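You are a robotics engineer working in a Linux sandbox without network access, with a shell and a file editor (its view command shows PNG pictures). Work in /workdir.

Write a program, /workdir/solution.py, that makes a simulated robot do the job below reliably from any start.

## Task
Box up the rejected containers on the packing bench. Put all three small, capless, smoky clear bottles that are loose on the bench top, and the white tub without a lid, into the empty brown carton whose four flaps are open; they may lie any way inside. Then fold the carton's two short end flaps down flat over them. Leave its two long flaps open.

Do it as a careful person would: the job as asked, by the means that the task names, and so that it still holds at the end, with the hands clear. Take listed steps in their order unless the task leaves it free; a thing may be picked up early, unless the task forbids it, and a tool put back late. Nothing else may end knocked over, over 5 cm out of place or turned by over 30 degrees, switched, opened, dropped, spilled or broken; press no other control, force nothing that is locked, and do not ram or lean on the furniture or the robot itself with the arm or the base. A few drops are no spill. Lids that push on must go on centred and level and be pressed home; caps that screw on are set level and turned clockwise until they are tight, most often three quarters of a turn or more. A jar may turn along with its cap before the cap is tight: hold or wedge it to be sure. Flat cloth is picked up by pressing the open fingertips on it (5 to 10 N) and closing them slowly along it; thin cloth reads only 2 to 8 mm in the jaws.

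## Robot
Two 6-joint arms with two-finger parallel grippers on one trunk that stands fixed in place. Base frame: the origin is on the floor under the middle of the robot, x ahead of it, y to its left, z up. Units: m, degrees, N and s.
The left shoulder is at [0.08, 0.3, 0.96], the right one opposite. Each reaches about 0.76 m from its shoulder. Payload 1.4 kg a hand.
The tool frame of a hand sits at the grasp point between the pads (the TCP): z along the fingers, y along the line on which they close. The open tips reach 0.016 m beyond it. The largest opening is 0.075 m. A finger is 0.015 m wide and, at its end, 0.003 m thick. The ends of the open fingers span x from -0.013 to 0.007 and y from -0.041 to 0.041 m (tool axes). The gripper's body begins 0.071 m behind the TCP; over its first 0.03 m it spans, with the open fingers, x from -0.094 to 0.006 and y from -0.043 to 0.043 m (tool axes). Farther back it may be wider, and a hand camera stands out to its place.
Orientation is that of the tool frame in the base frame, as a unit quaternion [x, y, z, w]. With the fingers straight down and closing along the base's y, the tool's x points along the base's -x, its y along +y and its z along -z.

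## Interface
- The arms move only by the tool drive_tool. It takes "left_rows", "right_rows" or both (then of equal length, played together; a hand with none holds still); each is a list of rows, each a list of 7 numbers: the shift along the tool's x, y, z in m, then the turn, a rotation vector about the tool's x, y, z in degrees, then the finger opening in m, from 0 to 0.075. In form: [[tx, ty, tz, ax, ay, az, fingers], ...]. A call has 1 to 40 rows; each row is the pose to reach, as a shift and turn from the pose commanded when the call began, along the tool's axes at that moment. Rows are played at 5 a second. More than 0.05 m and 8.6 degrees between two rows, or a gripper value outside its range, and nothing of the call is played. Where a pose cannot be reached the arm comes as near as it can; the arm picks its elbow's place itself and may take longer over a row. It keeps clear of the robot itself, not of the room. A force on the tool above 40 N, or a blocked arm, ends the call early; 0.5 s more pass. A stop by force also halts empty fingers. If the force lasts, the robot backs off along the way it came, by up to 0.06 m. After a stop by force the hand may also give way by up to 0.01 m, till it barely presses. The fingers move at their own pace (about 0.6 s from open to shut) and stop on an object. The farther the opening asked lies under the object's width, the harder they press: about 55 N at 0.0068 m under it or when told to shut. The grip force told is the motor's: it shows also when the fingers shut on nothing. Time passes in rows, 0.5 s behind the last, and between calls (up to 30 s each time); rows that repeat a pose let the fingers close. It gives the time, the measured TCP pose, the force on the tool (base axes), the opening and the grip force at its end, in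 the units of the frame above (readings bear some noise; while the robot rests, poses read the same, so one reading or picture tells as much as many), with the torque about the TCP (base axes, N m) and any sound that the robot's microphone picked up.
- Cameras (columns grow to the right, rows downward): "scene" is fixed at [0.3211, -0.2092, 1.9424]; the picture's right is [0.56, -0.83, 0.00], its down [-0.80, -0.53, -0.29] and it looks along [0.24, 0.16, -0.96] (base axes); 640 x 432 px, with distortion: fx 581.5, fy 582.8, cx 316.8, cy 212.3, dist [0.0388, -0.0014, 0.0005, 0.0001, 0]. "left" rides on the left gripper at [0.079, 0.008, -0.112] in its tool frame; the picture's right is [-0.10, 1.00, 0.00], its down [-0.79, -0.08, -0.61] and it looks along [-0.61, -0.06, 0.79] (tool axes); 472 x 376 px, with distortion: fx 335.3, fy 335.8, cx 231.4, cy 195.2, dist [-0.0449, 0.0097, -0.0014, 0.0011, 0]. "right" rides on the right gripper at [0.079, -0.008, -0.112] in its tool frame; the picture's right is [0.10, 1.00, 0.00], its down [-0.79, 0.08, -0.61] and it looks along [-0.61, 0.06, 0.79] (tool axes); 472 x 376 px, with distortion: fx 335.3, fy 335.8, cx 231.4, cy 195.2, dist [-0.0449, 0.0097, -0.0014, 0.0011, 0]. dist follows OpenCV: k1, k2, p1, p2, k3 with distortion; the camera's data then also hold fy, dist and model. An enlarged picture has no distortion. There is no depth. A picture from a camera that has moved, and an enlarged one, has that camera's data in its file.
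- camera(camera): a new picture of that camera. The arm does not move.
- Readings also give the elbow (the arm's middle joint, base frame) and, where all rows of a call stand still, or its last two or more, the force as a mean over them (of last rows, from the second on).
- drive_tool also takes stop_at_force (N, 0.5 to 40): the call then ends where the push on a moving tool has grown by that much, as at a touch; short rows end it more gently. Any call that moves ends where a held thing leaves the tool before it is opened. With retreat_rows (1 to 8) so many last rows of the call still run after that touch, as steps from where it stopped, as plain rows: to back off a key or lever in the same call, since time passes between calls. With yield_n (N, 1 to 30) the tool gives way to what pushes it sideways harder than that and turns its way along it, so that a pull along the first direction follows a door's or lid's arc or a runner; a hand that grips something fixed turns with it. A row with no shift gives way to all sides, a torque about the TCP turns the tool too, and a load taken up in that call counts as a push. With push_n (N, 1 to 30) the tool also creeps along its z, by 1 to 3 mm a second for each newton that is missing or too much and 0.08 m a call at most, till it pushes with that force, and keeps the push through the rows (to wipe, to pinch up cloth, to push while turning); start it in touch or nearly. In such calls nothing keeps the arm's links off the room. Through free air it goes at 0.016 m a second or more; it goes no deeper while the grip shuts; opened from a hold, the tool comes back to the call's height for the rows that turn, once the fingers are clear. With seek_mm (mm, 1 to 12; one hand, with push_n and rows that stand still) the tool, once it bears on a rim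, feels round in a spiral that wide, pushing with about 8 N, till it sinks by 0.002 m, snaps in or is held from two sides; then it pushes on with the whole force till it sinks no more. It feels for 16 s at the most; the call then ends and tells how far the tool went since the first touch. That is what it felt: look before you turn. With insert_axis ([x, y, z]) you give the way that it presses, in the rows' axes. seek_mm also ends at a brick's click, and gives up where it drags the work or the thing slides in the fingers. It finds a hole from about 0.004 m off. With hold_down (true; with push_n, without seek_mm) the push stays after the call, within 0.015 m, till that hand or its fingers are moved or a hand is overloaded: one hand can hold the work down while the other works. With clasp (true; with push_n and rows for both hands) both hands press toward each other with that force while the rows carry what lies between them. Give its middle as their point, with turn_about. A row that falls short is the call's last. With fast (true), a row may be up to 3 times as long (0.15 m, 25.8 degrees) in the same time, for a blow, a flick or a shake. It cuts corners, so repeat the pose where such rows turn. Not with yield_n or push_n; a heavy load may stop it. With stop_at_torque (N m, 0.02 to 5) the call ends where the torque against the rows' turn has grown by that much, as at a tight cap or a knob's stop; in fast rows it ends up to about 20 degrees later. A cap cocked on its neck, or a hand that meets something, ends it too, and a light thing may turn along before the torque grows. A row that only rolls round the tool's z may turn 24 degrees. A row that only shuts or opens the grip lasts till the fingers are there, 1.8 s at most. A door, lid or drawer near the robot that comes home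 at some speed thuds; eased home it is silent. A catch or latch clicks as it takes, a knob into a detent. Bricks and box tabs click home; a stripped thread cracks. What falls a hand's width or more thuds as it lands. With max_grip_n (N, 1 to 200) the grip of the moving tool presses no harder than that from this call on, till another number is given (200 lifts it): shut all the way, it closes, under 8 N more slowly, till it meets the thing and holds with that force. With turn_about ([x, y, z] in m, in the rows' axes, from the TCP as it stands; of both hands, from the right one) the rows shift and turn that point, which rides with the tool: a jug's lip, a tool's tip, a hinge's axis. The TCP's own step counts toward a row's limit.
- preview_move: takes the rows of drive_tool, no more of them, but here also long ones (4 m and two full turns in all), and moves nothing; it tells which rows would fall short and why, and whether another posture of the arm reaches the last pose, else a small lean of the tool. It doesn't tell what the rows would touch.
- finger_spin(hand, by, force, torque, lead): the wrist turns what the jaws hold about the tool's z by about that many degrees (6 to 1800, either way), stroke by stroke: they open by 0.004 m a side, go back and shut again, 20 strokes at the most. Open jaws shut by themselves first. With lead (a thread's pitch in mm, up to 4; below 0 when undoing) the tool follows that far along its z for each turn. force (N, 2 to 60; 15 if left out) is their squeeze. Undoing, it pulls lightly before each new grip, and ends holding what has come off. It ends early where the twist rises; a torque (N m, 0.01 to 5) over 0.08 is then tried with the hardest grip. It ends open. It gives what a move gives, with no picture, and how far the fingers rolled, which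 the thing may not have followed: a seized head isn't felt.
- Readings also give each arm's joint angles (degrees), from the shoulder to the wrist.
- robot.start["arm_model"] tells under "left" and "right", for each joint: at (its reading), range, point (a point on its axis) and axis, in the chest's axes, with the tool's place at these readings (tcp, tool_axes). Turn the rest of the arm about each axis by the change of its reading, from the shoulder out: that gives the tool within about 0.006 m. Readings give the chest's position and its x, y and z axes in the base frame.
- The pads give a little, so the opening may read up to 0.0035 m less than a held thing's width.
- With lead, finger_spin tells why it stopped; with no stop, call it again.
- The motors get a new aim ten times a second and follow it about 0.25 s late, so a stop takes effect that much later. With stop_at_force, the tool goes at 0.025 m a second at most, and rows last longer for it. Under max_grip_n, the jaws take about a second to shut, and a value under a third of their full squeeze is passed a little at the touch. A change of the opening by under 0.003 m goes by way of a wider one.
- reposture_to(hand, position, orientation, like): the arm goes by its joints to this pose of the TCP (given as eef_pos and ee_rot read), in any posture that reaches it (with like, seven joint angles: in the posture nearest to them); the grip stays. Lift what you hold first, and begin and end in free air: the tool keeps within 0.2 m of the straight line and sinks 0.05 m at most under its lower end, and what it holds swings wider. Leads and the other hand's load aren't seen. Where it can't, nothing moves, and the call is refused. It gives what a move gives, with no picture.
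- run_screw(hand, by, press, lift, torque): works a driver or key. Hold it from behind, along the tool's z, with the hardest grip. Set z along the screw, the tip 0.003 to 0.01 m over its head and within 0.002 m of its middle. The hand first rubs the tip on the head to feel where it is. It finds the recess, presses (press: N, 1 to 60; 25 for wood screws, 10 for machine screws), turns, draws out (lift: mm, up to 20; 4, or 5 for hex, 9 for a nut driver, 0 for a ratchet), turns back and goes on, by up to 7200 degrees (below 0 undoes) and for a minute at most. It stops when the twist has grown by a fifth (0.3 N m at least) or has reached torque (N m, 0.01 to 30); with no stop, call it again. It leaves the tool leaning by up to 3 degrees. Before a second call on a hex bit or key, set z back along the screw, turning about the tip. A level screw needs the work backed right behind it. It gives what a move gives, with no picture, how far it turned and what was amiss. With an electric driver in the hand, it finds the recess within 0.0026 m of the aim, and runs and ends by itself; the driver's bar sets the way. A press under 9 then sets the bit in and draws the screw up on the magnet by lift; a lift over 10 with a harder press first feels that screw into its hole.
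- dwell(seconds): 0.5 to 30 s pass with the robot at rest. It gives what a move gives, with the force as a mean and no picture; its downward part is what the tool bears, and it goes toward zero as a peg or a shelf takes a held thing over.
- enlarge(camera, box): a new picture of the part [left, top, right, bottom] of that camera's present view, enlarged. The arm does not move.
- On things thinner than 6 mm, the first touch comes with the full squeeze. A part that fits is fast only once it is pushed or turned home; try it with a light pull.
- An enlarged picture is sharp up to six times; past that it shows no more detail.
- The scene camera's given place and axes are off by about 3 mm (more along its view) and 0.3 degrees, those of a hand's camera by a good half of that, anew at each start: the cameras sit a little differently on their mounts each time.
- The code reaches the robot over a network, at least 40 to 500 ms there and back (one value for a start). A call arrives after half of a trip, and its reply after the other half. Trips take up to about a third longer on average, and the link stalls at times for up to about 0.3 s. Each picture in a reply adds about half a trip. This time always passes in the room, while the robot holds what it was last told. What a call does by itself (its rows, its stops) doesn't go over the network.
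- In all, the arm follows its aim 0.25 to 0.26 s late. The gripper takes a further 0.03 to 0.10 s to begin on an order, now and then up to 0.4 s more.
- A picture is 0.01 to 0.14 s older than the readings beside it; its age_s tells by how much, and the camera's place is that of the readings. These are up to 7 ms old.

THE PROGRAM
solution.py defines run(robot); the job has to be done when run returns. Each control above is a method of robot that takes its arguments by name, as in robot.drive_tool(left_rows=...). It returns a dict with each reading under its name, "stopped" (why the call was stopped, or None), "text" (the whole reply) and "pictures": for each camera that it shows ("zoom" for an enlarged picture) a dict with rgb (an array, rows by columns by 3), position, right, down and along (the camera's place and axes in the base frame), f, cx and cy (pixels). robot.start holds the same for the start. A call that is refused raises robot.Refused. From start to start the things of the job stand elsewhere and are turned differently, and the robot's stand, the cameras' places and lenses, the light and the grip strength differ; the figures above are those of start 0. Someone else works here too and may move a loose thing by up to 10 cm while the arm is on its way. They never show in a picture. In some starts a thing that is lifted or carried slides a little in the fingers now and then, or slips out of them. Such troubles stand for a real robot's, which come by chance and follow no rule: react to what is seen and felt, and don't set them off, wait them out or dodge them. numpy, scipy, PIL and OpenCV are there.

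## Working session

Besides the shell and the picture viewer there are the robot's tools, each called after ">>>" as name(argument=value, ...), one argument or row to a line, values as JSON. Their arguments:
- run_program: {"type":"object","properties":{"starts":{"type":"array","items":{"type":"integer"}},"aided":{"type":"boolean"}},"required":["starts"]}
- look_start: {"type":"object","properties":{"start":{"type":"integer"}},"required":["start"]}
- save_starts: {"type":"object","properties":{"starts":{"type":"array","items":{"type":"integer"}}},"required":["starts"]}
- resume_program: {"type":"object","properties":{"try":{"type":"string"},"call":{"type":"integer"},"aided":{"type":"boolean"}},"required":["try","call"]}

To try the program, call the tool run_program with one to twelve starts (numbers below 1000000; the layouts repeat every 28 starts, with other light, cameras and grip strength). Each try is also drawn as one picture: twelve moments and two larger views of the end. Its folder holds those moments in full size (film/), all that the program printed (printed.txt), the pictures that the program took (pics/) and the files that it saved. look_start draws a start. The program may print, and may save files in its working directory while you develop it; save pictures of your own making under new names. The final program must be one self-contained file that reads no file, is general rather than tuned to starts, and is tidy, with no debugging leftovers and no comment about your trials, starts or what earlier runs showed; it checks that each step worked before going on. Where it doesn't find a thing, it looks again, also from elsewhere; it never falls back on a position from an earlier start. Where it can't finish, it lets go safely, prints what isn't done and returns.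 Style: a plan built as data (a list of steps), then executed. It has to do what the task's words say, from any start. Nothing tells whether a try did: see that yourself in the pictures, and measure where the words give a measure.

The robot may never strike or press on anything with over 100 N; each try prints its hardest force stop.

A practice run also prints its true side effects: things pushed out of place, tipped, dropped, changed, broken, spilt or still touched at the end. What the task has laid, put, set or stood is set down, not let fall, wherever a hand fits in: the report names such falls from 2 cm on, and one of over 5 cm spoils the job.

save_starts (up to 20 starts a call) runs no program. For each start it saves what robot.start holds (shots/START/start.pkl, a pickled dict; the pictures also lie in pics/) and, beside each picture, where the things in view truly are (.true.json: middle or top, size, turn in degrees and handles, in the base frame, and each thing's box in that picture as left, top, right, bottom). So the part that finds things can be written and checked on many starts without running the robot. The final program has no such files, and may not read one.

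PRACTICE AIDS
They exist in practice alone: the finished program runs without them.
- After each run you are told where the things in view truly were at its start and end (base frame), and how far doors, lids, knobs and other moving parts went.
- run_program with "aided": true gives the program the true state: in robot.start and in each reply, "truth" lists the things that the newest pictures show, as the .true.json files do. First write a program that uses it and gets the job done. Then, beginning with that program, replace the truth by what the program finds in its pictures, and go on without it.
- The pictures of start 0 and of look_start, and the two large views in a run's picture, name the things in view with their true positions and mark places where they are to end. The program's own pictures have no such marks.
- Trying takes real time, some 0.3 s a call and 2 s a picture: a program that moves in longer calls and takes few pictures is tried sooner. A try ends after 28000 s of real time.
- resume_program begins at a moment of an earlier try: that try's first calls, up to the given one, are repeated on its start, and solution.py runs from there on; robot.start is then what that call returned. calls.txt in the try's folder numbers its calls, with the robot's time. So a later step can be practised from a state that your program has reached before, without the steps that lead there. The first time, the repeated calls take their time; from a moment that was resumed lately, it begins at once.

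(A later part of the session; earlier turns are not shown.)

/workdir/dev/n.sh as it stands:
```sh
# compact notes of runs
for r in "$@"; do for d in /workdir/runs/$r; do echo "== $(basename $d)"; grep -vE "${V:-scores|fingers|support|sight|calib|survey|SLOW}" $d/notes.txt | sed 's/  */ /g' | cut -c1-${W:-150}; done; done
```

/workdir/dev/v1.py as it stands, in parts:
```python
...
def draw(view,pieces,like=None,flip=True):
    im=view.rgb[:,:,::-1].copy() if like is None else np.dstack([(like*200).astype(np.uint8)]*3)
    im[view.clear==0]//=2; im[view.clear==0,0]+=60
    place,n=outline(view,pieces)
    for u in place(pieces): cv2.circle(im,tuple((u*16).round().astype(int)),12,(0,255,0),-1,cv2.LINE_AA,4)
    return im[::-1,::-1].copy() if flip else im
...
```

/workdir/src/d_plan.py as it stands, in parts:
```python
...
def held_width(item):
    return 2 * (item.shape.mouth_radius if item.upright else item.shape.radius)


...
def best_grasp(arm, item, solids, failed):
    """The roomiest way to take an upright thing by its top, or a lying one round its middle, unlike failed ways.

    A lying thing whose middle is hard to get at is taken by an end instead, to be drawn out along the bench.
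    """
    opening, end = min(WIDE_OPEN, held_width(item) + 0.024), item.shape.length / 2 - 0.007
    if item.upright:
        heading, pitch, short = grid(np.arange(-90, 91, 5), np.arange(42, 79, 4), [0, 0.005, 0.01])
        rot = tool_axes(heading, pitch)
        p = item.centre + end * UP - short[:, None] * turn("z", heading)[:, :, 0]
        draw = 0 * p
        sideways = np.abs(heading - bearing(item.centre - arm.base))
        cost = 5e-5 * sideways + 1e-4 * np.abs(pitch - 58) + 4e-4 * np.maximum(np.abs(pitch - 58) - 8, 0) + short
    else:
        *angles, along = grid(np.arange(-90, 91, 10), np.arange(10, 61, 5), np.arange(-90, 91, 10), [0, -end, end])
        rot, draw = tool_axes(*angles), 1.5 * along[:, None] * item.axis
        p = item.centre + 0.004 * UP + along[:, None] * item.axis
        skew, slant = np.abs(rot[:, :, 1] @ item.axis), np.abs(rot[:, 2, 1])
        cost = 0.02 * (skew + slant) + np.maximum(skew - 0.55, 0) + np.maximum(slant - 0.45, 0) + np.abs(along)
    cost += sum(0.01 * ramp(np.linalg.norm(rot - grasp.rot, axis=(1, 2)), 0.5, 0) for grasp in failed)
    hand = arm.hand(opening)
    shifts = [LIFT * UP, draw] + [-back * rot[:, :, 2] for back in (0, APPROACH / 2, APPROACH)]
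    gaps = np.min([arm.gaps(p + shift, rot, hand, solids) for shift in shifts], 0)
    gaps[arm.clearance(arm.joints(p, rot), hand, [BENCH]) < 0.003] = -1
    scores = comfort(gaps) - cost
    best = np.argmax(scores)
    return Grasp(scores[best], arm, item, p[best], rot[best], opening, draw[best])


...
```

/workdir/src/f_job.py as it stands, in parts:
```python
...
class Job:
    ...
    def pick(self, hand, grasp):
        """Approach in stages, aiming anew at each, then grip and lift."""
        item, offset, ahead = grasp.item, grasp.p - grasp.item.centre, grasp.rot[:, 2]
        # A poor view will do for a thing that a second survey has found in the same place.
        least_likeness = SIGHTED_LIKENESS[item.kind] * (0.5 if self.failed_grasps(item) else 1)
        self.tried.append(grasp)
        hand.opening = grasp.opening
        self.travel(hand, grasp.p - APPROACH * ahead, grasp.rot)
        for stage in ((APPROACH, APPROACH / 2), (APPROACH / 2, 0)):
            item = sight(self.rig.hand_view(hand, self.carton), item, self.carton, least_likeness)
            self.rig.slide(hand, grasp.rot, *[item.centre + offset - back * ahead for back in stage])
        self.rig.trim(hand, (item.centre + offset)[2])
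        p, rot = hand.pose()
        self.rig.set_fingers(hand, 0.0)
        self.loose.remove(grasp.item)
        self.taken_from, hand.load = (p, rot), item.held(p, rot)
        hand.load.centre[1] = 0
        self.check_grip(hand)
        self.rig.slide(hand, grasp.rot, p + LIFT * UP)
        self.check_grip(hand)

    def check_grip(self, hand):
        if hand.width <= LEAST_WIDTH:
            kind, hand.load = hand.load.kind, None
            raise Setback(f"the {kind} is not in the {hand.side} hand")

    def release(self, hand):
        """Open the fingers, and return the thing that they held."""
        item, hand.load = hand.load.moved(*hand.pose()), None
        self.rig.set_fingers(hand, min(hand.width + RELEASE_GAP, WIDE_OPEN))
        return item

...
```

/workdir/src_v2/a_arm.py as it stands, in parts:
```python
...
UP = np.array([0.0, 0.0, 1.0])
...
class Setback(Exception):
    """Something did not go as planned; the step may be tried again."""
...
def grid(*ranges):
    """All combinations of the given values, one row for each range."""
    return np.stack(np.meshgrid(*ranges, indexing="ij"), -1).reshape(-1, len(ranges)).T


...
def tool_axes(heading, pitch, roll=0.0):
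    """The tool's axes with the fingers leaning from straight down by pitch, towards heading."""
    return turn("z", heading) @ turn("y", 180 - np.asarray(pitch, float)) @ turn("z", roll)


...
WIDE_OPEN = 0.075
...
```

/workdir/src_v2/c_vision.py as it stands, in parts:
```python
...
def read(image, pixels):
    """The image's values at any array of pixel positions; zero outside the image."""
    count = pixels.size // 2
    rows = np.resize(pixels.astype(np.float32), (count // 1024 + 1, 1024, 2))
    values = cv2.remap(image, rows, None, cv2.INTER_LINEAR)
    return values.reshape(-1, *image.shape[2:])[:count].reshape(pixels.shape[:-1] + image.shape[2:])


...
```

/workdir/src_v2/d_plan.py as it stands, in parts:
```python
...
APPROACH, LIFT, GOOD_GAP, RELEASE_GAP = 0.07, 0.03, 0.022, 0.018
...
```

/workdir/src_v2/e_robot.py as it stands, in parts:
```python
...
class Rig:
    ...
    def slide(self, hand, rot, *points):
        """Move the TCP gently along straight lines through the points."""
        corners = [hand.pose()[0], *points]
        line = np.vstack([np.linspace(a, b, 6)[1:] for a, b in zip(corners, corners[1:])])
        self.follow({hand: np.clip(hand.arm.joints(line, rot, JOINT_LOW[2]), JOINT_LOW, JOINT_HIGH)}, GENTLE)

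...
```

```bash
cd /workdir && cat src/e_robot.py src/z_dbg.py; cat dev/g2.py; ls runs | tail -30
```

```text
# ---------------------------------------------------------------- the robot

JOINT_PLAY = np.radians([0.18, 0.7, 0.52, 0.3, 0.32, 0.24])
LOAD_SAG = np.radians([0, 0.2, 0.1, 0, 0, 0])
# How far off these may be: the joint readings, the arm's base, and the turn and place of the camera on its mount.
ERROR_SPREAD = np.r_[np.radians([0.6, 0.6, 0.6, 1.8, 1.8, 1.8]), 0.007, 0.005, 0.003, [0.004] * 3, [0.002] * 3]
MAX_ROWS, GRIP_FORCE, BRISK, GENTLE, MOST_LAG = 40, 15, 0.022, 0.01, 0.03


class Hand:
    """One side of the robot: what it was last told and last read, and the errors of its arm and camera."""

    def __init__(self, side, start):
        self.side, self.nominal, self.arm = side, Arm(side), Arm(side)
        self.errors, self.opening = np.zeros(len(ERROR_SPREAD)), WIDE_OPEN
        self.q = self.posture = self.width = self.load = None
        self.note(start)
        self.aim = self.q
        (p, rot), (position, axes) = self.nominal.pose(self.q), camera_pose(start["pictures"][side])
        self.mount = (position - p) @ rot, rot.T @ axes

    def note(self, reply):
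        rot = Rotation.from_quat(reply[self.side + "_ee_rot"]).as_matrix()
        self.q = self.nominal.joints(np.array(reply[self.side + "_eef_pos"]), rot)
        self.posture, self.width = list(reply[self.side + "_joint angles"]), reply[self.side + "_opening"]

    def correct(self, errors):
        self.errors, self.arm = errors, Arm(self.side, errors[:9])

    def pose(self):
        return self.arm.pose(self.q)

    def camera(self, q, errors):
        p, rot = Arm(self.side, errors[:9]).pose(q)
        twist = Rotation.from_rotvec(errors[9:12]).as_matrix()
        return p + rot @ (self.mount[0] + errors[12:]), rot @ twist @ self.mount[1]

    def body(self):
        """The spheres of the hand and of what it holds."""
        if self.load is None:
            return self.arm.hand(self.opening)
        return np.r_[self.arm.hand(self.width), self.load.spheres()]

    def distance_from(self, q):
        here, there = self.arm.spheres(np.array([self.q, q]), self.body())[0]
        return np.linalg.norm(here - there, axis=1)[:-8].max()

    def commands(self, path, step):
        """Joint commands, one for each row, that run ahead of the path by the joints' play and ease in and out."""
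        path = resample(np.vstack([self.q, path]), 300) - LOAD_SAG * (self.load is not None)
        drag, leading = np.clip((self.aim - path[0]) / JOINT_PLAY, -1, 1), [self.aim]
        for before, q in zip(path, path[1:]):
            drag = np.clip(drag + (q - before) / np.radians(0.1), -1, 1)
            leading.append(q + drag * JOINT_PLAY)
        p, rot = self.nominal.pose(np.array(leading))
        turns = Rotation.from_matrix(np.swapaxes(rot[:-1], 1, 2) @ rot[1:]).magnitude()
        shifts, bends = np.linalg.norm(np.diff(p, axis=0), axis=1), np.abs(np.diff(leading, axis=0)[:, 2])
        effort = np.r_[0, np.cumsum(np.max([shifts, 0.2 * turns, 0.25 * bends], 0) + 1e-9)]
        rows = np.arange(1, int(effort[-1] / step) + 4)
        speed = np.minimum(np.minimum(rows, rows[::-1]), 3)
        marks = effort[-1] * np.cumsum(speed) / speed.sum()
        return np.stack([np.interp(marks, effort, joint) for joint in np.transpose(leading)], -1)

    def rows(self, commands):
        (p, rot), (start_p, start_rot) = self.nominal.pose(commands), self.nominal.pose(self.aim)
        turns = Rotation.from_matrix(start_rot.T @ rot).as_rotvec(degrees=True)
        return np.c_[(p - start_p) @ start_rot, turns, np.full(len(p), self.opening)].tolist()


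class Rig:
    """Moves the hands and takes pictures."""

    def __init__(self, robot):
        self.robot = robot
        self.hands = {side: Hand(side, robot.start) for side in SIDES}
        self.bench = dict.fromkeys(["scene", *SIDES], BENCH_COLOUR)
        picture = robot.start["pictures"]["scene"]
        self.overview = View(picture, *camera_pose(picture))

    def note(self, reply):
        for hand in self.hands.values():
            hand.note(reply)

    def anchor(self, hand):
        """Tell the arm to stay where it is, so that its commanded pose is known."""
        hand.aim, (p, rot) = hand.q, hand.nominal.pose(hand.q)
        self.note(self.robot.reposture_to(hand=hand.side, position=p.tolist(), like=hand.posture,
                                          orientation=Rotation.from_matrix(rot).as_quat().tolist()))

    def play(self, commands):
        """Play rows of joint commands in one call; returns whether the hands have kept up with them."""
        def lag():
            return max(hand.distance_from(q[-1]) for hand, q in commands.items())

        reply = self.robot.drive_tool(max_grip_n=GRIP_FORCE,
                                      **{hand.side + "_rows": hand.rows(q) for hand, q in commands.items()})
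        self.note(reply)
        if lag() > MOST_LAG / 2:
            self.note(self.robot.dwell(seconds=1))
        kept_up = lag() < MOST_LAG
        for hand, q in commands.items():
            hand.aim = q[-1]
            if reply["stopped"] or "out of reach" in reply["text"] or not kept_up:
                self.anchor(hand)
        if reply["stopped"]:
            raise Setback(f"a move ended early: {reply['stopped']}")
        return kept_up

    def drive(self, paths, step):
        """Move along joint paths in as many calls as it takes; returns whether the hands have got to their ends."""
        commands = {hand: hand.commands(path, step) for hand, path in paths.items()}
        count = max(map(len, commands.values()))
        return all(self.play({hand: q.take(rows, 0, mode="clip") for hand, q in commands.items()})
                   for rows in np.split(np.arange(count), range(MAX_ROWS, count, MAX_ROWS)))

    def follow(self, paths, step=BRISK):
        """Move the hands along joint paths; if something holds one of them back, they return the way they came."""
        paths = {hand: resample(np.vstack([hand.q, path]), 300) for hand, path in paths.items()}
        if not self.drive(paths, step):
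            reached = {hand: np.linalg.norm((path - hand.q) * JOINT_LEVER, axis=1).argmin()
                       for hand, path in paths.items()}
            self.drive({hand: path[reached[hand]::-1] for hand, path in paths.items()}, step)
            raise Setback("something held the arm back")

    def slide(self, hand, rot, *points):
        """Move the TCP gently along straight lines through the points."""
        corners = [hand.pose()[0], *points]
        line = np.vstack([np.linspace(a, b, 6)[1:] for a, b in zip(corners, corners[1:])])
        self.follow({hand: np.clip(hand.arm.joints(line, rot, JOINT_LOW[2]), JOINT_LOW, JOINT_HIGH)}, GENTLE)

    def trim(self, hand, height):
        """Make up with the shoulder for the few millimetres by which friction has kept the TCP from a height."""
        for _ in range(2):
            p = hand.pose()[0]
            if 0.004 < abs(height - p[2]) < 0.02:
                shoulder = (p[2] - height) / np.linalg.norm(p - hand.arm.base) * np.eye(6)[1]
                self.play({hand: hand.aim + shoulder * [[0.5], [1]]})

    def set_fingers(self, hand, opening):
        hand.opening = opening
        self.play({hand: hand.aim[None]})

    def classified(self, camera, view, carton):
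        bench = view.bench_colour(carton)
        if bench is not None:
            self.bench[camera] = bench
        view.classify(self.bench[camera])
        return view

    def hand_view(self, hand, carton):
        picture = self.robot.camera(camera=hand.side)["pictures"][hand.side]
        view, (p, rot) = View(picture, *hand.camera(hand.q, hand.errors)), hand.pose()
        for sign in (-1, 1):
            finger = np.array([(x, sign * (hand.width / 2 + y), z) for z, back, thick in FINGER
                               for x in (0.006, back) for y in (0, thick)])
            view.clear[view.cover(np.c_[p + finger @ rot.T, np.full(len(finger), 0.0015)])] = 0
        view.clear[-75:] = 0  # the gripper's body
        return self.classified(hand.side, view, carton)

    def scene_view(self, points, carton):
        """The scene camera's view of the points, enlarged, or of all it sees if they lie outside its picture."""
        pixels, size = self.overview.project(points.reshape(-1, 3)), np.array(self.overview.size)
        low, high = np.maximum(pixels.min(0) - 12, 0), np.minimum(pixels.max(0) + 12, size - 1)
        if (high - low).min() < 40:
            low, high = 0 * size, size - 1
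        picture = self.robot.enlarge(camera="scene", box=[int(edge) for edge in (*low, *high)])["pictures"]["zoom"]
        view = View(picture, *camera_pose(picture))
        for hand in self.hands.values():
            spheres = np.column_stack(hand.arm.spheres(hand.q, hand.body())[:2]) + [0, 0, 0, 0.008]
            for link in (spheres[:-8], spheres[-8:]):
                view.clear[view.cover(link)] = 0
        return self.classified("scene", view, carton)


# ================================================================ practice logging
import pickle, time, traceback
np.set_printoptions(precision=1, suppress=True, linewidth=220)
LOG, NOTES, TRUTH, CLOCK = [], [], {}, [0]
def say(*a): NOTES.append('%6.1f ' % CLOCK[0] + ' '.join(map(str, a)))
def hp(R):
    z = R[:, 2]; return '%d/%d' % (round(float(bearing(z))), round(np.degrees(np.arccos(-z[2]))))
def truth_items():
    return [t for t in TRUTH.get('last', []) if 'bottle' in t['name'] or 'tub' in t['name']]
def versus(item):
    c = [t for t in truth_items() if item.kind in t['name']]
    s = '%s%s%s' % (item.kind[0], '' if item.upright else '~', (item.centre[:2] * 1e3).round().astype(int).tolist())
    if not c: return s
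    t = min(c, key=lambda t: np.linalg.norm(item.centre - t['centre']))
    return s + 'e%s' % ((item.centre - t['centre']) * 1e3).round().astype(int).tolist() + (' tilt%d' % t['tilt'] if t['tilt'] > 3 else '')
class Spy:
    def __init__(self, robot): self.robot, self.start, self.Refused = robot, robot.start, robot.Refused
    def __getattr__(self, name):
        def call(**kw):
            try: r = getattr(self.robot, name)(**kw)
            except self.Refused as e: say('REFUSED', name, e); raise
            CLOCK[0] = r.get('t', CLOCK[0])
            if name == 'drive_tool':
                f = max(np.linalg.norm(r[s + '_contact_force']) for s in SIDES)
                if f > 17: say('  force %.0f' % f, [r[s + '_joint angles'][3] for s in SIDES])
            if name == 'dwell': TRUTH['dwells'] = TRUTH.get('dwells', 0) + 1
            if r.get('truth') and r.get('pictures'): TRUTH['last'] = r['truth']
            extra = [l for l in r['text'].split('\n') if any(w in l for w in ('reach', 'sound', 'short', 'heard')) and 'flap' not in l]
            if r.get('stopped') or (extra and not (TRUTH['step'].startswith('fold') and 'thud' in extra[0])): say('STOP', name, r.get('stopped'), extra)
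            return r
        return call
def wrap(cls, name, after):
    inner = getattr(cls, name)
    def outer(self, *a, **k):
        out = inner(self, *a, **k); after(self, out, *a, **k); return out
    setattr(cls, name, outer)
def wrapf(name, after):
    inner = globals()[name]
    def outer(*a, **k):
        t = time.process_time(); out = inner(*a, **k); after(out, *a, **k)
        if time.process_time() - t > 4: say('SLOW', name, round(time.process_time() - t, 1))
        return out
    globals()[name] = outer
_View = View.__init__
def _init(self, picture, position, axes): _View(self, picture, position, axes); self.picture = picture
View.__init__ = _init
def keep(self, view, what, carton):
    pic = dict(view.picture); pic['rgb'] = cv2.imencode('.png', np.asarray(pic['rgb']))[1]
    LOG.append(dict(t=CLOCK[0], cam=what.side if isinstance(what, Hand) else 'scene', step=TRUTH.get('step'), pic=pic, position=view.position, axes=view.axes,
                    clear=np.packbits(view.clear), bench=self.bench[what.side if isinstance(what, Hand) else 'scene'], truth=TRUTH.get('last'), carton=JOB[0].carton and JOB[0].carton.state,
                    q=what.q if isinstance(what, Hand) else None, width=what.width if isinstance(what, Hand) else None))
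wrap(Rig, 'hand_view', keep); wrap(Rig, 'scene_view', keep)
def followed(self, out, paths, step=None):
    for hand, path in paths.items():
        e = (hand.pose()[0] - hand.arm.pose(path[-1])[0]) * 1e3
        TRUTH.setdefault('track', []).append((hand.side, hand.q, path[-1], hand.aim, hand.load is not None))
        if np.linalg.norm(e) > 9 and (np.linalg.norm(e) > 17 or step != GENTLE / 3): say('  track', hand.side, e, np.degrees(hand.q - path[-1]))
wrap(Rig, 'follow', followed)
wrap(Rig, 'set_fingers', lambda self, out, hand, opening: say('  fingers', round(opening, 3), hand.width))
wrap(Job, 'calibrate', lambda self, out, hand: say('calib', np.degrees(hand.errors[:6]), hand.errors[6:9] * 1e3, np.degrees(hand.errors[9:12]), hand.errors[12:] * 1e3, self.carton.angles))
def surveyed(self, out):
    c = [t for t in TRUTH.get('last', []) if t['name'] == 'bench carton']
    say('survey', 'carton', self.carton.origin[:2] * 1e3, round(self.carton.yaw, 1), 'e', c and (self.carton.origin - c[0]['centre'])[:2] * 1e3, 'loose', *map(versus, self.loose), 'packed', *map(versus, self.packed))
wrap(Job, 'survey', surveyed)
wrap(Job, 'grasps', lambda self, out: say('grasp', out[0].arm.side, versus(out[0].item), hp(out[0].rot), 'score %.0f' % (out[0].score * 1e3)))
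wrapf('flap_angle', lambda out, *a: say('  flap angle', out))
wrap(Rig, 'trim', lambda self, out, hand, z: abs(hand.pose()[0][2] - z) > 0.005 and say('  trimmed %.0f' % ((hand.pose()[0][2] - z) * 1e3)))
wrap(Job, 'release', lambda self, out, hand: say('  released at', self.carton.local(out.centre) * 1e3, 'tilt %.0f' % np.degrees(np.arccos(out.axis[2])), hp(hand.pose()[1])))
wrap(Job, 'follow_carton', lambda self, out: out[1] and say('  carton now', self.carton.state * [1e3, 1e3, 1, 1, 1, 1, 1]))
wrapf('fit_carton', lambda out, views, *a: (len(views) > 1 or out[1][0] < 0.62) and say('  support', (out[1] * 100).round()))
wrapf('sight', lambda out, view, item, carton, least: say('  sight', (out.centre - item.centre) * 1e3, '%.2f' % max(likeness([view], out.kind, out.centre[None], s * out.axis[None], True)[0] for s in ((1,) if out.upright else (1, -1)))))
wrapf('best_item', lambda out, views, kind, carton, places, lying: TRUTH.setdefault('scores', []).append('%s%s%.2f' % (kind[0], '~' * lying, out[1])))
wrapf('find_items', lambda out, *a: say('  scores', *TRUTH.pop('scores', [])))
def planned(path, arm, start, goal, hand, solids, load):
    g = arm.clearance(path, hand, solids).min()
    if g < 0.006: say('  path gap %.0f' % (g * 1e3))
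wrapf('plan_path', planned)
def held_note(self, hand, tag):
    if 'truth' in self.robot.start and hand.load is not None and hand.width > 0.02:
        view = self.hand_view(hand, JOB[0].carton); p, rot = hand.pose(); item = hand.load.moved(p, rot); c = [t for t in truth_items() if item.kind in t['name']]
        if c:
            t = min(c, key=lambda t: np.linalg.norm(item.centre - t['centre'])); level = turn('z', bearing(rot[:, 2]))
            say('  held', tag, hand.side[0], item.kind[0], hp(rot), 'true-believed fwd/left/up', (t['centre'] - item.centre) @ level * 1e3, 'tilt %.0f true %.0f' % (np.degrees(np.arccos(min(1, item.axis[2]))), t['tilt']), 'width', hand.width)
_release = Job.release
def release(self, hand):
    return _release(self, hand)
Job.release = release
_carry_out, _Job, _print, JOB = carry_out, Job.__init__, print, []
def _job(self, robot): _Job(self, robot); JOB.append(self)
Job.__init__ = _job
def carry_out(job, step, refused):
    TRUTH['step'] = step.name
    return _carry_out(job, step, refused)
def print(*a): say('PRINT', *a); _print(*a)
_run = run
def run(robot):
    spy = Spy(robot)
    if len(robot.start.get('pictures') or {}) < 3:
        spy.start = dict(robot.start, pictures={c: robot.camera(camera=c)['pictures'][c] for c in ('scene', 'left', 'right')})
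    try: _run(spy)
    except Exception: say(traceback.format_exc()); _print(traceback.format_exc()[-600:])
    finally:
        say('dwells', TRUTH.get('dwells'), 'flaps', [(t['name'][13:], t['now']) for t in TRUTH.get('last', []) if 'bench carton ' in t['name'] and 'now' in t])
        open('notes.txt', 'w').write('\n'.join(NOTES) + '\n'); pickle.dump(dict(first=JOB and JOB[0].rig.overview.picture, log=LOG, track=TRUTH.get('track')), open('log.pkl', 'wb'))
exec(open('dev/common.py').read())
arm=Arm('right')
def show(it,carton):
    if min((c.distance(it.spheres()[:,:3])-it.spheres()[:,3]).min() for c in carton.solids())<0: return ' '
    g=best_grasp(arm,it,carton.solids()+[slab(max(EQUIPMENT_X,it.centre[0]+0.06),EQUIPMENT_TOP)],[])
    if g.score<comfort(-0.015): return '.'
    return ('E' if g.score>comfort(0.002)-0.035 else 'e') if g.draw.any() else '#' if g.score>comfort(0.002) else '+'
for c,xy,hd in (([0.639,0.041,-8.5],(0.761,-0.185),46),([0.575,-0.051,-4],(0.784,-0.297),-42),([0.571,-0.029,-8],(0.765,-0.331),-17)):
    t=time.process_time(); print(xy,show(Item('bottle',[*xy,0.843],turn('z',hd)[:,0],False),Carton(c+[100,103,106,109])),time.process_time()-t)
carton=Carton([0.6,0.0,0,100,103,106,109])
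for x in (0.80,0.78,0.76,0.74,0.70,0.62,0.54):
    print('%.2f'%x,' | '.join(''.join(show(Item('bottle',[x,y,0.843],turn('z',hd)[:,0],False),carton) for hd in range(0,180,30)) for y in (-0.19,-0.21,-0.24,-0.3,-0.45)))
036_start330
036_start331
036_start332
036_start333
036_start334
036_start335
037_start327
038_start327
039_start140
039_start141
039_start142
039_start143
039_start144
039_start145
039_start146
039_start147
040_start140
040_start141
040_start142
040_start143
040_start144
040_start145
041_start148
041_start149
041_start150
041_start151
041_start152
041_start153
041_start154
041_start164
```

```bash
cd /workdir && python3 - <<'E'
p='src/f_job.py'; s=open(p).read()
old="""        self.check_grip(hand)
        self.rig.slide(hand, grasp.rot, p + LIFT * UP)
"""
new="""        self.check_grip(hand)
        if grasp.draw.any():
            self.rig.slide(hand, grasp.rot, p + grasp.draw)
            raise Setback(f"the {self.release(hand).kind} had to be drawn nearer first")
        self.rig.slide(hand, grasp.rot, p + LIFT * UP)
"""
assert old in s
open(p,'w').write(s.replace(old,new))
E
sh dev/build.sh dbg; ls runs/036_start332; cut -c1-130 runs/036_start332/calls.txt | sed -n 1,400p | awk 'NR>60' | head -120; cat runs/036_start332/printed.txt
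```

```text
1282
calls.txt
film
film.png
pics
printed.txt
solution.py
61 110.1 s drive_tool
62 112.1 s drive_tool
63 118.2 s drive_tool
64 118.3 s enlarge
65 123.2 s drive_tool
66 125.4 s drive_tool
67 126.3 s drive_tool
68 128.3 s drive_tool
69 135.8 s drive_tool
70 135.8 s enlarge
71 136.0 s enlarge
72 136.2 s enlarge
73 143.8 s drive_tool
74 143.9 s camera
75 146.8 s drive_tool
76 146.9 s camera
77 149.8 s drive_tool
78 152.1 s drive_tool
79 154.3 s drive_tool
80 160.0 s drive_tool
81 160.1 s enlarge
82 165.5 s drive_tool
83 167.7 s drive_tool
84 168.7 s drive_tool
85 170.7 s drive_tool
86 171.7 s drive_tool
87 172.6 s drive_tool
88 181.1 s drive_tool
89 181.1 s enlarge
90 181.3 s enlarge
91 181.4 s enlarge
92 188.7 s drive_tool
93 188.9 s camera
94 191.8 s drive_tool
95 191.8 s camera
96 194.1 s drive_tool
97 195.1 s drive_tool
98 200.2 s drive_tool
99 200.2 s enlarge
100 200.4 s enlarge
101 200.6 s enlarge
102 207.2 s drive_tool
103 207.3 s camera
104 209.8 s drive_tool
105 209.8 s camera
106 212.3 s drive_tool
107 214.1 s drive_tool
108 216.1 s drive_tool
109 217.6 s dwell
110 222.2 s drive_tool
111 222.3 s enlarge
112 228.2 s drive_tool
113 231.0 s drive_tool
114 232.0 s drive_tool
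115 233.9 s drive_tool
116 235.1 s drive_tool
117 236.1 s drive_tool
118 244.2 s drive_tool
119 244.3 s enlarge
120 244.5 s enlarge
121 244.7 s enlarge
122 246.9 s enlarge
123 247.1 s enlarge
124 247.2 s enlarge
125 249.5 s enlarge
126 249.7 s enlarge
127 249.9 s enlarge
128 252.2 s enlarge
129 252.4 s enlarge
130 252.6 s enlarge
131 255.1 s enlarge
132 255.3 s enlarge
133 255.4 s enlarge
134 257.8 s enlarge
135 258.0 s enlarge
136 258.1 s enlarge
pack container 1 of 4: the tub is no longer where it was
pack container 1 of 4: a move ended early: stopped in row 14 (right hand): the held thing left the tool; the commanded pose is now the measured one
pack container 3 of 4: the tub is no longer where it was
pack container 4 of 4: no further container is in sight and within reach
pack container 4 of 4: no further container is in sight and within reach
pack container 4 of 4: no further container is in sight and within reach
pack container 4 of 4: no further container is in sight and within reach
pack container 4 of 4: no further container is in sight and within reach
pack container 4 of 4: no further container is in sight and within reach
Not done: pack container 4 of 4; fold the short flaps
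```

>>> resume_program(
  try="036_start332",
  call=121,
  aided=true,
)

```text
start 332: the program ran to its end; ended at 351 s after 64 calls; force stops 0; side effects: none; picture: runs/042_start332/film.png
truly, at the start (base frame, m): retained sample bottle middle [0.709, -0.279, 0.862], turned -119.0 degrees; bench carton middle [0.639, 0.041, 0.871], turned 82.0 degrees; retained sample bottle middle [0.74, 0.355, 0.862], turned 10.0 degrees; cracked bottle middle [0.586, -0.423, 0.862], turned -138.0 degrees; small tub middle [0.596, 0.318, 0.869], turned 133.0 degrees; bench carton first short flap middle [0.663, 0.201, 0.968], turned to 100.0 degrees (shut 0.0, open 115.0); bench carton second short flap middle [0.615, -0.121, 0.968], turned to 103.0 degrees (shut 0.0, open 115.0); bench carton first long flap middle [0.523, 0.058, 0.973], turned to 106.0 degrees (shut 0.0, open 115.0); tool drawer middle [0.674, -0.4, 0.695], slid to 0.0 (shut 0.0, open 0.36)
truly, at the end (base frame, m): retained sample bottle middle [0.782, -0.183, 0.842], turned -17.0 degrees; bench carton middle [0.639, 0.041, 0.871], turned 81.0 degrees; retained sample bottle middle [0.714, 0.109, 0.868], turned -27.0 degrees; cracked bottle middle [0.585, -0.06, 0.868], turned -88.0 degrees; small tub middle [0.643, 0.053, 0.875], turned 132.0 degrees; bench carton first short flap middle [0.663, 0.201, 0.968], turned to 100.0 degrees (shut 0.0, open 115.0); bench carton second short flap middle [0.615, -0.121, 0.968], turned to 103.0 degrees (shut 0.0, open 115.0); bench carton first long flap middle [0.523, 0.058, 0.973], turned to 106.0 degrees (shut 0.0, open 115.0)
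truly, parts that move: bench carton first short flap turns from 0 (shut) to 115 (open) degrees: 100 at the start, 100 to 100 on the way, 100 at the end; bench carton second short flap turns from 0 (shut) to 115 (open) degrees: 103 at the start, 103 to 103 on the way, 103 at the end; bench carton first long flap turns from 0 (shut) to 115 (open) degrees: 106 at the start, 106 to 106 on the way, 106 at the end; tool drawer slides from 0 (shut) to 360 (open) mm: 0 at the start, 0 to 0 on the way, 0 at the end; bench carton second long flap turns from 0 (shut) to 115 (open) degrees: 109 at the start, 109 to 109 on the way, 109 at the end; packed carton first long flap turns from 0 (shut) to 115 (open) degrees: 3.7 at the start, 3.7 to 3.7 on the way, 3.7 at the end; packed carton second short flap turns from 0 (shut) to 115 (open) degrees: -0 at the start, -0 to -0 on the way, -0 at the end; packed carton second long flap turns from 0 (shut) to 115 (open) degrees: 6.7 at the start, 6.7 to 6.7 on the way, 6.7 at the end
pack container 4 of 4: the bottle is no longer where it was
pack container 4 of 4: the bottle is not in the right hand
pack container 4 of 4: no further container is in sight and within reach
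pack container 4 of 4: no further container is in sight and within reach
pack container 4 of 4: no further container is in sight and within reach
pack container 4 of 4: no further container is in sight and within reach
Not done: pack container 4 of 4; fold the short flaps
```

```bash
cd /workdir && V='^$' W=200 sh dev/n.sh 042_start332 | tail -50; ls runs/042_start332/pics | tail -30
```

```text
== 042_start332
 246.7 carton now [638.3 40.3 -8.7 99.5 102.5 105.8 108.5]
 267.8 support [70. 68. 73. 71. 67.]
 267.8 calib [-0.7 -0.8 0.4 -1.7 2.8 0.6] [-3.3 -0.7 -1.7] [ 0.2 -0.3 0.1] [ 2.4 -3. -0.7] [100.2 103. 106.3 108.2]
 290.6 support [63. 61. 57. 52. 39.]
 290.6 calib [ 0.8 0. -0.3 -2.7 -0.8 -3.6] [-14.7 -3. 0.1] [ 0.1 -0.1 -0.1] [ 0.1 1.4 -3.1] [100.5 103.5 106. 107.5]
 290.6 scores b0.79 b~0.52 b0.73 b~0.52 b0.47 b~0.52 t0.63 t~0.27
 290.6 survey carton [638.3 40.3] -8.7 e [-0.7 -0.7] loose b~[754, -187]e[-7, -2, 1] tilt90 packed b[583, -61]e[-2, -1, 0] b[714, 108]e[0, -1, 0] t[642, 52]e[-1, -1, -1]
 290.6 grasp right b~[754, -187]e[-7, -2, 1] tilt90 20/55 score -77
 299.9 PRINT pack container 4 of 4: the bottle is no longer where it was
 308.8 scores b0.79 b~0.52 b0.74 b~0.52 b0.46 b~0.52 t0.63 t~0.28
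 308.8 survey carton [638.3 40.3] -8.7 e [-0.7 -0.7] loose b~[755, -188]e[-6, -3, 1] tilt90 packed b[583, -61]e[-2, -1, 0] b[714, 108]e[0, -1, 0] t[642, 52]e[-1, -1, -1]
 308.8 grasp right b~[755, -188]e[-6, -3, 1] tilt90 20/55 score -88
 317.7 sight [ 5.1 -5.7 -1.9] 0.45
 320.8 sight [-5.3 1.7 2.9] 0.49
 329.4 fingers 0.0 0.0
 329.4 PRINT pack container 4 of 4: the bottle is not in the right hand
 334.7 trimmed 6
 341.1 scores b0.79 b~0.49 b0.74 b~0.49 b0.48 b~0.49 t0.63 t~0.27
 341.1 survey carton [638.3 40.3] -8.7 e [-0.7 -0.7] loose b~[781, -186]e[-1, -3, 1] tilt90 packed b[583, -61]e[-2, -1, 0] b[714, 108]e[0, -1, 0] t[642, 52]e[-1, -1, -1]
 341.1 PRINT pack container 4 of 4: no further container is in sight and within reach
 341.1 scores b0.79 b~0.50 b0.74 b~0.50 b0.47 b~0.49 t0.63 t~0.28
 341.1 survey carton [638.3 40.3] -8.7 e [-0.7 -0.7] loose b~[781, -186]e[-1, -3, 1] tilt90 packed b[583, -61]e[-2, -1, 0] b[714, 108]e[0, -1, 0] t[642, 52]e[-1, -1, -1]
 341.1 PRINT pack container 4 of 4: no further container is in sight and within reach
 341.1 scores b0.79 b~0.50 b0.74 b~0.50 b0.48 b~0.50 t0.63 t~0.28
 341.1 survey carton [638.3 40.3] -8.7 e [-0.7 -0.7] loose b~[781, -186]e[-1, -3, 1] tilt90 packed b[583, -61]e[-2, -1, 0] b[714, 108]e[0, -1, 0] t[642, 52]e[-1, -1, -1]
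 341.1 PRINT pack container 4 of 4: no further container is in sight and within reach
 341.1 scores b0.79 b~0.49 b0.74 b~0.49 b0.47 b~0.49 t0.63 t~0.28
 341.1 survey carton [638.3 40.3] -8.7 e [-0.7 -0.7] loose b~[781, -186]e[-1, -3, 1] tilt90 packed b[583, -61]e[-2, -1, 0] b[714, 108]e[0, -1, 0] t[642, 52]e[-1, -1, -1]
 341.1 PRINT pack container 4 of 4: no further container is in sight and within reach
 341.1 PRINT Not done: pack container 4 of 4; fold the short flaps
 341.1 dwells 1 flaps [('first short flap', 100.0), ('second short flap', 103.0), ('first long flap', 106.0)]
193_zoom.json
193_zoom.png
195_right.json
195_right.png
197_right.json
197_right.png
206_zoom.json
206_zoom.png
207_zoom.json
207_zoom.png
208_zoom.json
208_zoom.png
209_zoom.json
209_zoom.png
210_zoom.json
210_zoom.png
211_zoom.json
211_zoom.png
212_zoom.json
212_zoom.png
214_zoom.json
214_zoom.png
215_zoom.json
215_zoom.png
216_zoom.json
216_zoom.png
217_zoom.json
217_zoom.png
218_zoom.json
218_zoom.png
```

View /workdir/runs/042_start332/film.png

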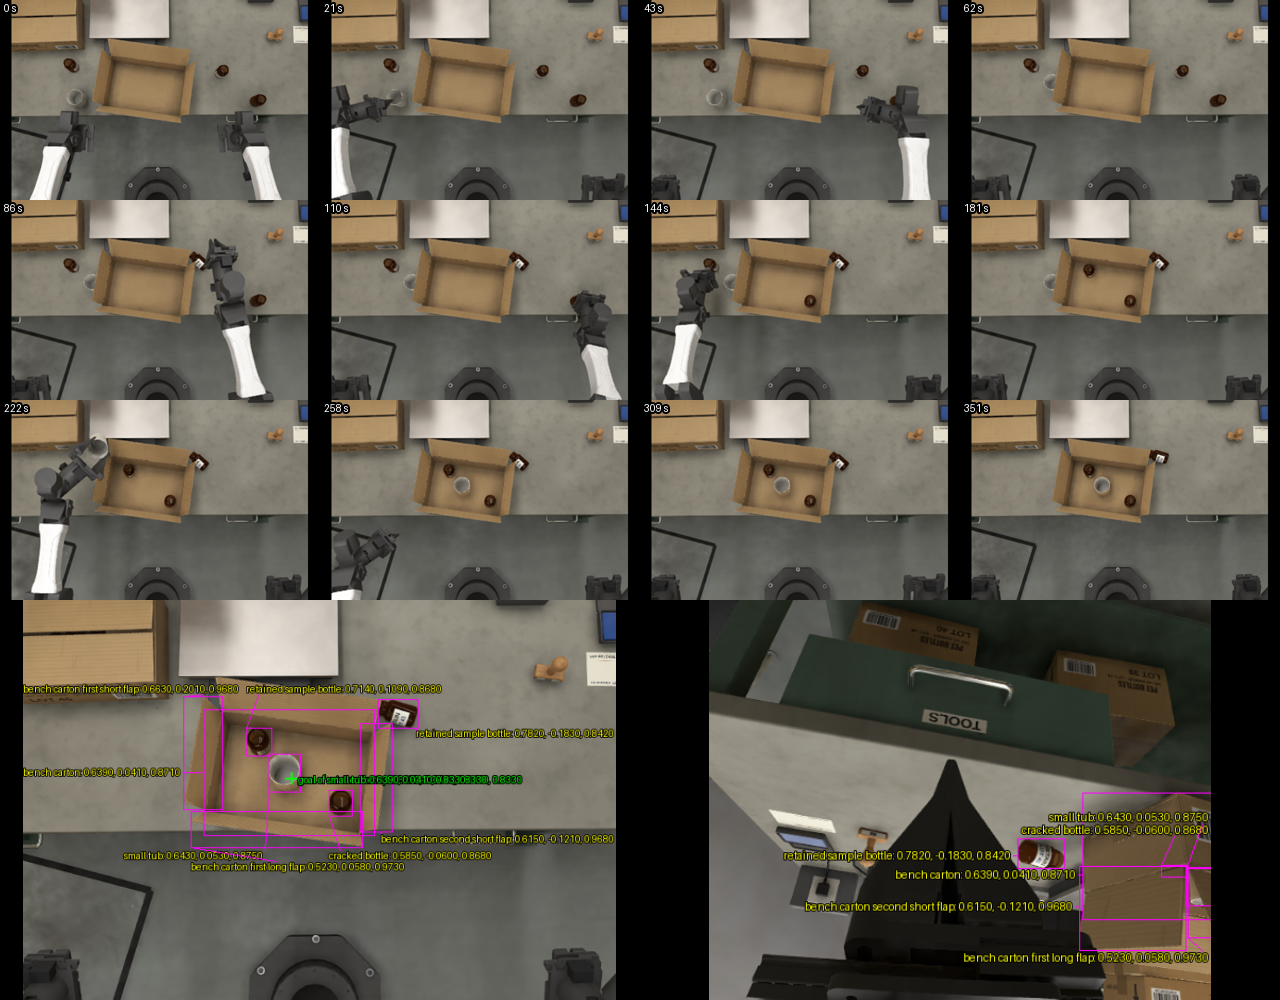

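```bash
cd /workdir && python3 - <<'E'
from PIL import Image
ims=[Image.open('runs/042_start332/pics/%s.png'%n).convert('RGB') for n in ('195_right','197_right','193_zoom')]
ims=[i.resize((int(i.width*376/i.height),376)) for i in ims]
o=Image.new('RGB',(sum(i.width for i in ims),376)); x=0
for i in ims: o.paste(i,(x,0)); x+=i.width
o.save('dev/m0.png')
E
sed -n 1,330p src/c_vision.py | grep -n "def sight" -A45; cat dev/common.py | head -40
```

```text
311:def sight(view, item, carton, least_likeness):
312-    """The container as a view from close by shows it, about where it is expected; a fallen one may be propped up."""
313-    view.limit(carton.solids())
314-    poses = [item] if item.upright else [item.propped(*way) for way in grid(range(-40, 41, 20), (-12, 0, 12)).T]
315-    found, score = max((refine_item(view, pose) for pose in poses), key=lambda result: result[1])
316-    if score < least_likeness:
317-        raise Setback(f"the {item.kind} is no longer where it was")
318-    return found
import sys,pickle,glob,time,json,os; sys.path.insert(0,'dev')
for f in sorted(glob.glob('src/[a-y]_*.py')): exec(compile(open(f).read(),f,'exec'))
from mont import mont
np.set_printoptions(precision=2,suppress=True,linewidth=200)
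def is_item(t): return 'bottle' in t['name'] or 'tub' in t['name']
def kind_of(t): return 'bottle' if 'bottle' in t['name'] else 'tub'
def load_layout(i):
    th={}
    for c in ['scene','left','right']:
        for t in json.load(open(f'shots/{i}/pics/000_{c}.true.json'))['things']: th[(t['name'],tuple(t['centre']))]=t
    return list(th.values())
def from_truth(th):
    c=[t for t in th if t['name']=='bench carton'][0]; fl=(103,100,109,106) if c['yaw']<0 else (100,103,106,109)
    return Carton([*c['centre'][:2],c['yaw']%180-90,*fl]),[Item(kind_of(t),t['centre']) for t in th if is_item(t)]
def draw_item(im,v,it,col=(0,255,0),k=1):
    h,r,a,_=contour_marks(it.kind)[:,:,None]; aside=unit(np.cross(unit(it.centre-v.position),it.axis)); away=np.cross(it.axis,aside)
    for u in v.project(it.centre+h*it.axis+r*(np.cos(np.radians(a))*aside+np.sin(np.radians(a))*away)): cv2.circle(im,tuple((((u+.5)*k-.5)*16).round().astype(int)),14,col,-1,cv2.LINE_AA,4)
def load_run(run): return pickle.load(open(run+'/log.pkl','rb'))['log']
def remake(e):
    pic=dict(e['pic']); pic['rgb']=cv2.imdecode(pic['rgb'],1); v=View(pic,e['position'],e['axes'])
    v.clear=np.unpackbits(e['clear'])[:v.clear.size].reshape(v.clear.shape); v.classify(e['bench']); return v
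def image(v):
    im=(np.exp(np.dstack([v.colour[...,2]-v.colour[...,1],v.colour[...,2],v.colour[...,2]+v.colour[...,0]]))-6).clip(0,255).astype(np.uint8).copy(); im[v.clear==0]//=2; return im
def true_items(e):
    return [Item(kind_of(t),t['centre']) for t in e['truth'] or [] if is_item(t) and t['tilt']<5]
def first_of(run,bench):
    pic=json.load(open(run+'/pics/000_scene.json')); pic['rgb']=cv2.imread(run+'/pics/000_scene.png')[...,::-1]
    v=View(pic,*camera_pose(pic)); v.classify(bench); return v
```

View /workdir/dev/m0.png

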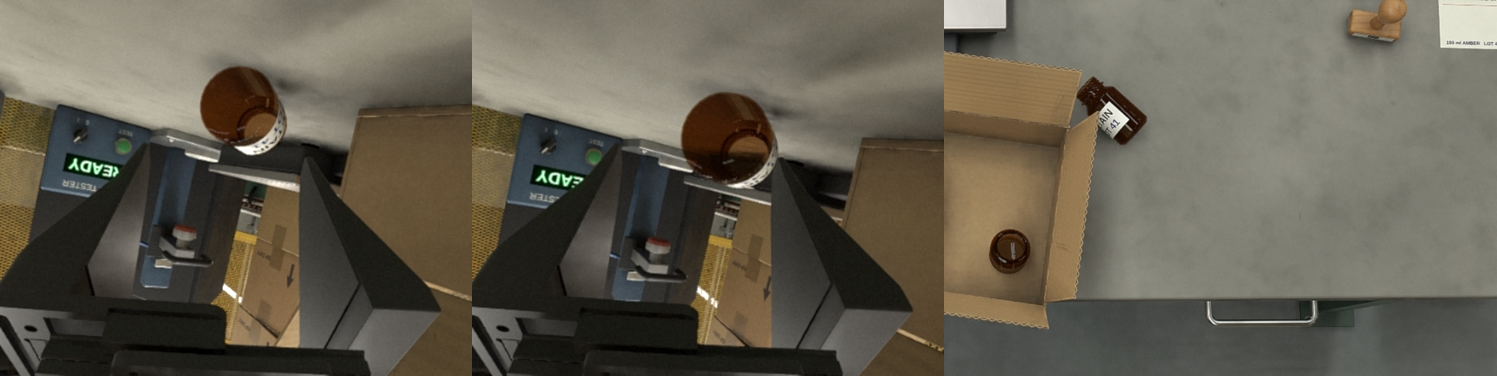

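```bash
cd /workdir && cp src/d_plan.py dev/d_plan_end7.py && for d in 0.007 0.015 0.02; do echo "== depth $d"; sed "s/\[0, -end, end\])/[0, $d - item.shape.length \/ 2, item.shape.length \/ 2 - $d])/" dev/d_plan_end7.py > src/d_plan.py; python3 dev/g2.py; done; cp dev/d_plan_end7.py src/d_plan.py
```

```text
== depth 0.007
(0.761, -0.185) E 0.297486393
(0.784, -0.297) . 0.1472629769999999
(0.765, -0.331) E 0.202894817
0.80 ...... | ...... | ...... | ...... | ......
0.78 ee.... | eE.... | EE...e | EE...E | ......
0.76 eEe... | eEE... | EEE..e | EEE..E | EE..eE
0.74 +ee..+ | ##E..+ | ###.+# | ###.## | EE..EE
0.70 +e     | +EEe.+ | ####+# | ###e## | ######
0.62 +      | +###eE | ###### | ###### | ######
0.54 +      | EE###+ | ###### | ###### | ######
== depth 0.015
(0.761, -0.185) E 0.259127518
(0.784, -0.297) . 0.16607504400000006
(0.765, -0.331) E 0.20893307099999991
0.80 ...... | ...... | ...... | ...... | ......
0.78 ...... | ...... | e..... | E..... | ......
0.76 eee... | eEE... | EEE..e | EEe.eE | Ee...E
0.74 ++e..+ | ##E..+ | ###.+# | ###.## | EE..EE
0.70 +e     | +EEE.+ | ####+# | ###E## | ######
0.62 +      | +###eE | ###### | ###### | ######
0.54 +      | EE###+ | ###### | ###### | ######
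== depth 0.02
(0.761, -0.185) e 0.19898979699999997
(0.784, -0.297) . 0.13285795099999997
(0.765, -0.331) E 0.16754777399999987
0.80 ...... | ...... | ...... | ...... | ......
0.78 ...... | ...... | ...... | ...... | ......
0.76 ee.... | EEe..e | EEE..E | EEe.eE | E....E
0.74 ++e..+ | ##E..+ | ##E.+# | ###.## | EE..EE
0.70 ++     | +EEE.+ | ####e# | ###E## | ######
0.62 +      | +###eE | ###### | ###### | ######
0.54 +      | EE###+ | ###### | ###### | ######
```

```bash
cd /workdir && python3 - <<'E'
p='src/d_plan.py'; s=open(p).read()
s=s.replace("opening, end = min(WIDE_OPEN, held_width(item) + 0.024), item.shape.length / 2 - 0.007","opening, end = min(WIDE_OPEN, held_width(item) + 0.024), item.shape.length / 2")
s=s.replace("p = item.centre + end * UP - short","p = item.centre + (end - 0.007) * UP - short")
s=s.replace("""        *angles, along = grid(np.arange(-90, 91, 10), np.arange(10, 61, 5), np.arange(-90, 91, 10), [0, -end, end])
        rot, draw = tool_axes(*angles), 1.5 * along[:, None] * item.axis
""","""        *angles, along = grid(np.arange(-90, 91, 10), np.arange(10, 61, 5), np.arange(-90, 91, 10),
                              [0, 0.015 - end, end - 0.015])
        rot, draw = tool_axes(*angles), 2 * along[:, None] * item.axis
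""")
open(p,'w').write(s)
E
sh dev/build.sh dbg; python3 dev/g2.py
```

```text
1283
(0.761, -0.185) E 0.295065602
(0.784, -0.297) . 0.14743192700000007
(0.765, -0.331) E 0.18995455299999997
0.80 ...... | ...... | ...... | ...... | ......
0.78 ...... | ...... | e..... | E..... | ......
0.76 eee... | eEE... | EEE..e | EEe..E | Ee...E
0.74 ++e..+ | ##E..+ | ###.+# | ###.## | EE..EE
0.70 +e     | +EEE.+ | ####+# | ###E## | ######
0.62 +      | +###eE | ###### | ###### | ######
0.54 +      | EE###+ | ###### | ###### | ######
```

>>> resume_program(
  try="036_start332",
  call=121,
  aided=true,
)

```text
start 332: the program ran to its end; ended at 307 s after 49 calls; force stops 0; side effects: none; picture: runs/043_start332/film.png
truly, at the start (base frame, m): retained sample bottle middle [0.709, -0.279, 0.862], turned -119.0 degrees; bench carton middle [0.639, 0.041, 0.871], turned 82.0 degrees; retained sample bottle middle [0.74, 0.355, 0.862], turned 10.0 degrees; cracked bottle middle [0.586, -0.423, 0.862], turned -138.0 degrees; small tub middle [0.596, 0.318, 0.869], turned 133.0 degrees; bench carton first short flap middle [0.663, 0.201, 0.968], turned to 100.0 degrees (shut 0.0, open 115.0); bench carton second short flap middle [0.615, -0.121, 0.968], turned to 103.0 degrees (shut 0.0, open 115.0); bench carton first long flap middle [0.523, 0.058, 0.973], turned to 106.0 degrees (shut 0.0, open 115.0); tool drawer middle [0.674, -0.4, 0.695], slid to 0.0 (shut 0.0, open 0.36)
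truly, at the end (base frame, m): retained sample bottle middle [0.761, -0.185, 0.842], turned -44.0 degrees; bench carton middle [0.639, 0.041, 0.871], turned 81.0 degrees; retained sample bottle middle [0.714, 0.109, 0.868], turned -27.0 degrees; cracked bottle middle [0.585, -0.06, 0.868], turned -88.0 degrees; small tub middle [0.643, 0.053, 0.875], turned 132.0 degrees; bench carton first short flap middle [0.663, 0.201, 0.968], turned to 100.0 degrees (shut 0.0, open 115.0); bench carton second short flap middle [0.615, -0.121, 0.968], turned to 103.0 degrees (shut 0.0, open 115.0); bench carton first long flap middle [0.523, 0.058, 0.973], turned to 106.0 degrees (shut 0.0, open 115.0)
truly, parts that move: bench carton first short flap turns from 0 (shut) to 115 (open) degrees: 100 at the start, 100 to 100 on the way, 100 at the end; bench carton second short flap turns from 0 (shut) to 115 (open) degrees: 103 at the start, 103 to 103 on the way, 103 at the end; bench carton first long flap turns from 0 (shut) to 115 (open) degrees: 106 at the start, 106 to 106 on the way, 106 at the end; tool drawer slides from 0 (shut) to 360 (open) mm: 0 at the start, 0 to 0 on the way, 0 at the end; bench carton second long flap turns from 0 (shut) to 115 (open) degrees: 109 at the start, 109 to 109 on the way, 109 at the end; packed carton first long flap turns from 0 (shut) to 115 (open) degrees: 3.7 at the start, 3.7 to 3.7 on the way, 3.7 at the end; packed carton second short flap turns from 0 (shut) to 115 (open) degrees: -0 at the start, -0 to -0 on the way, -0 at the end; packed carton second long flap turns from 0 (shut) to 115 (open) degrees: 6.7 at the start, 6.7 to 6.7 on the way, 6.7 at the end
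pack container 4 of 4: no further container is in sight and within reach
pack container 4 of 4: no further container is in sight and within reach
pack container 4 of 4: no further container is in sight and within reach
pack container 4 of 4: no further container is in sight and within reach
pack container 4 of 4: no further container is in sight and within reach
pack container 4 of 4: no further container is in sight and within reach
Not done: pack container 4 of 4; fold the short flaps
```

```bash
cd /workdir && cp dev/solution_v2.py solution.py; V='scores|support|calib' W=170 sh dev/n.sh 043_start332 | tail -40
```

```text
== 043_start332
 246.7 carton now [638.3 40.3 -8.7 99.5 102.5 105.8 108.5]
 290.4 survey carton [638.3 40.3] -8.7 e [-0.7 -0.7] loose b~[755, -188]e[-6, -3, 1] tilt90 packed b[583, -61]e[-2, -1, 0] b[714, 108]e[0, -1, 0] t[642, 52]e[-1, -1, -1]
 290.4 PRINT pack container 4 of 4: no further container is in sight and within reach
 290.4 survey carton [638.3 40.3] -8.7 e [-0.7 -0.7] loose b~[754, -187]e[-7, -2, 1] tilt90 packed b[583, -61]e[-2, -1, 0] b[714, 108]e[0, -1, 0] t[642, 52]e[-1, -1, -1]
 290.4 PRINT pack container 4 of 4: no further container is in sight and within reach
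 290.4 survey carton [638.3 40.3] -8.7 e [-0.7 -0.7] loose b~[754, -187]e[-7, -2, 1] tilt90 packed b[583, -61]e[-2, -1, 0] b[714, 108]e[0, -1, 0] t[642, 52]e[-1, -1, -1]
 290.4 PRINT pack container 4 of 4: no further container is in sight and within reach
 290.4 survey carton [638.3 40.3] -8.7 e [-0.7 -0.7] loose b~[758, -186]e[-3, -1, 1] tilt90 packed b[583, -61]e[-2, -1, 0] b[714, 109]e[0, 0, 0] t[642, 52]e[-1, -1, -1]
 290.4 PRINT pack container 4 of 4: no further container is in sight and within reach
 290.4 survey carton [638.3 40.3] -8.7 e [-0.7 -0.7] loose b~[755, -188]e[-6, -3, 1] tilt90 packed b[583, -61]e[-2, -1, 0] b[714, 108]e[0, -1, 0] t[642, 52]e[-1, -1, -1]
 290.4 PRINT pack container 4 of 4: no further container is in sight and within reach
 290.4 survey carton [638.3 40.3] -8.7 e [-0.7 -0.7] loose b~[754, -187]e[-7, -2, 1] tilt90 packed b[583, -61]e[-2, -1, 0] b[714, 108]e[0, -1, 0] t[642, 52]e[-1, -1, -1]
 290.4 PRINT pack container 4 of 4: no further container is in sight and within reach
 290.4 PRINT Not done: pack container 4 of 4; fold the short flaps
 290.4 dwells None flaps [('first short flap', 100.0), ('second short flap', 103.0), ('first long flap', 106.0)]
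```

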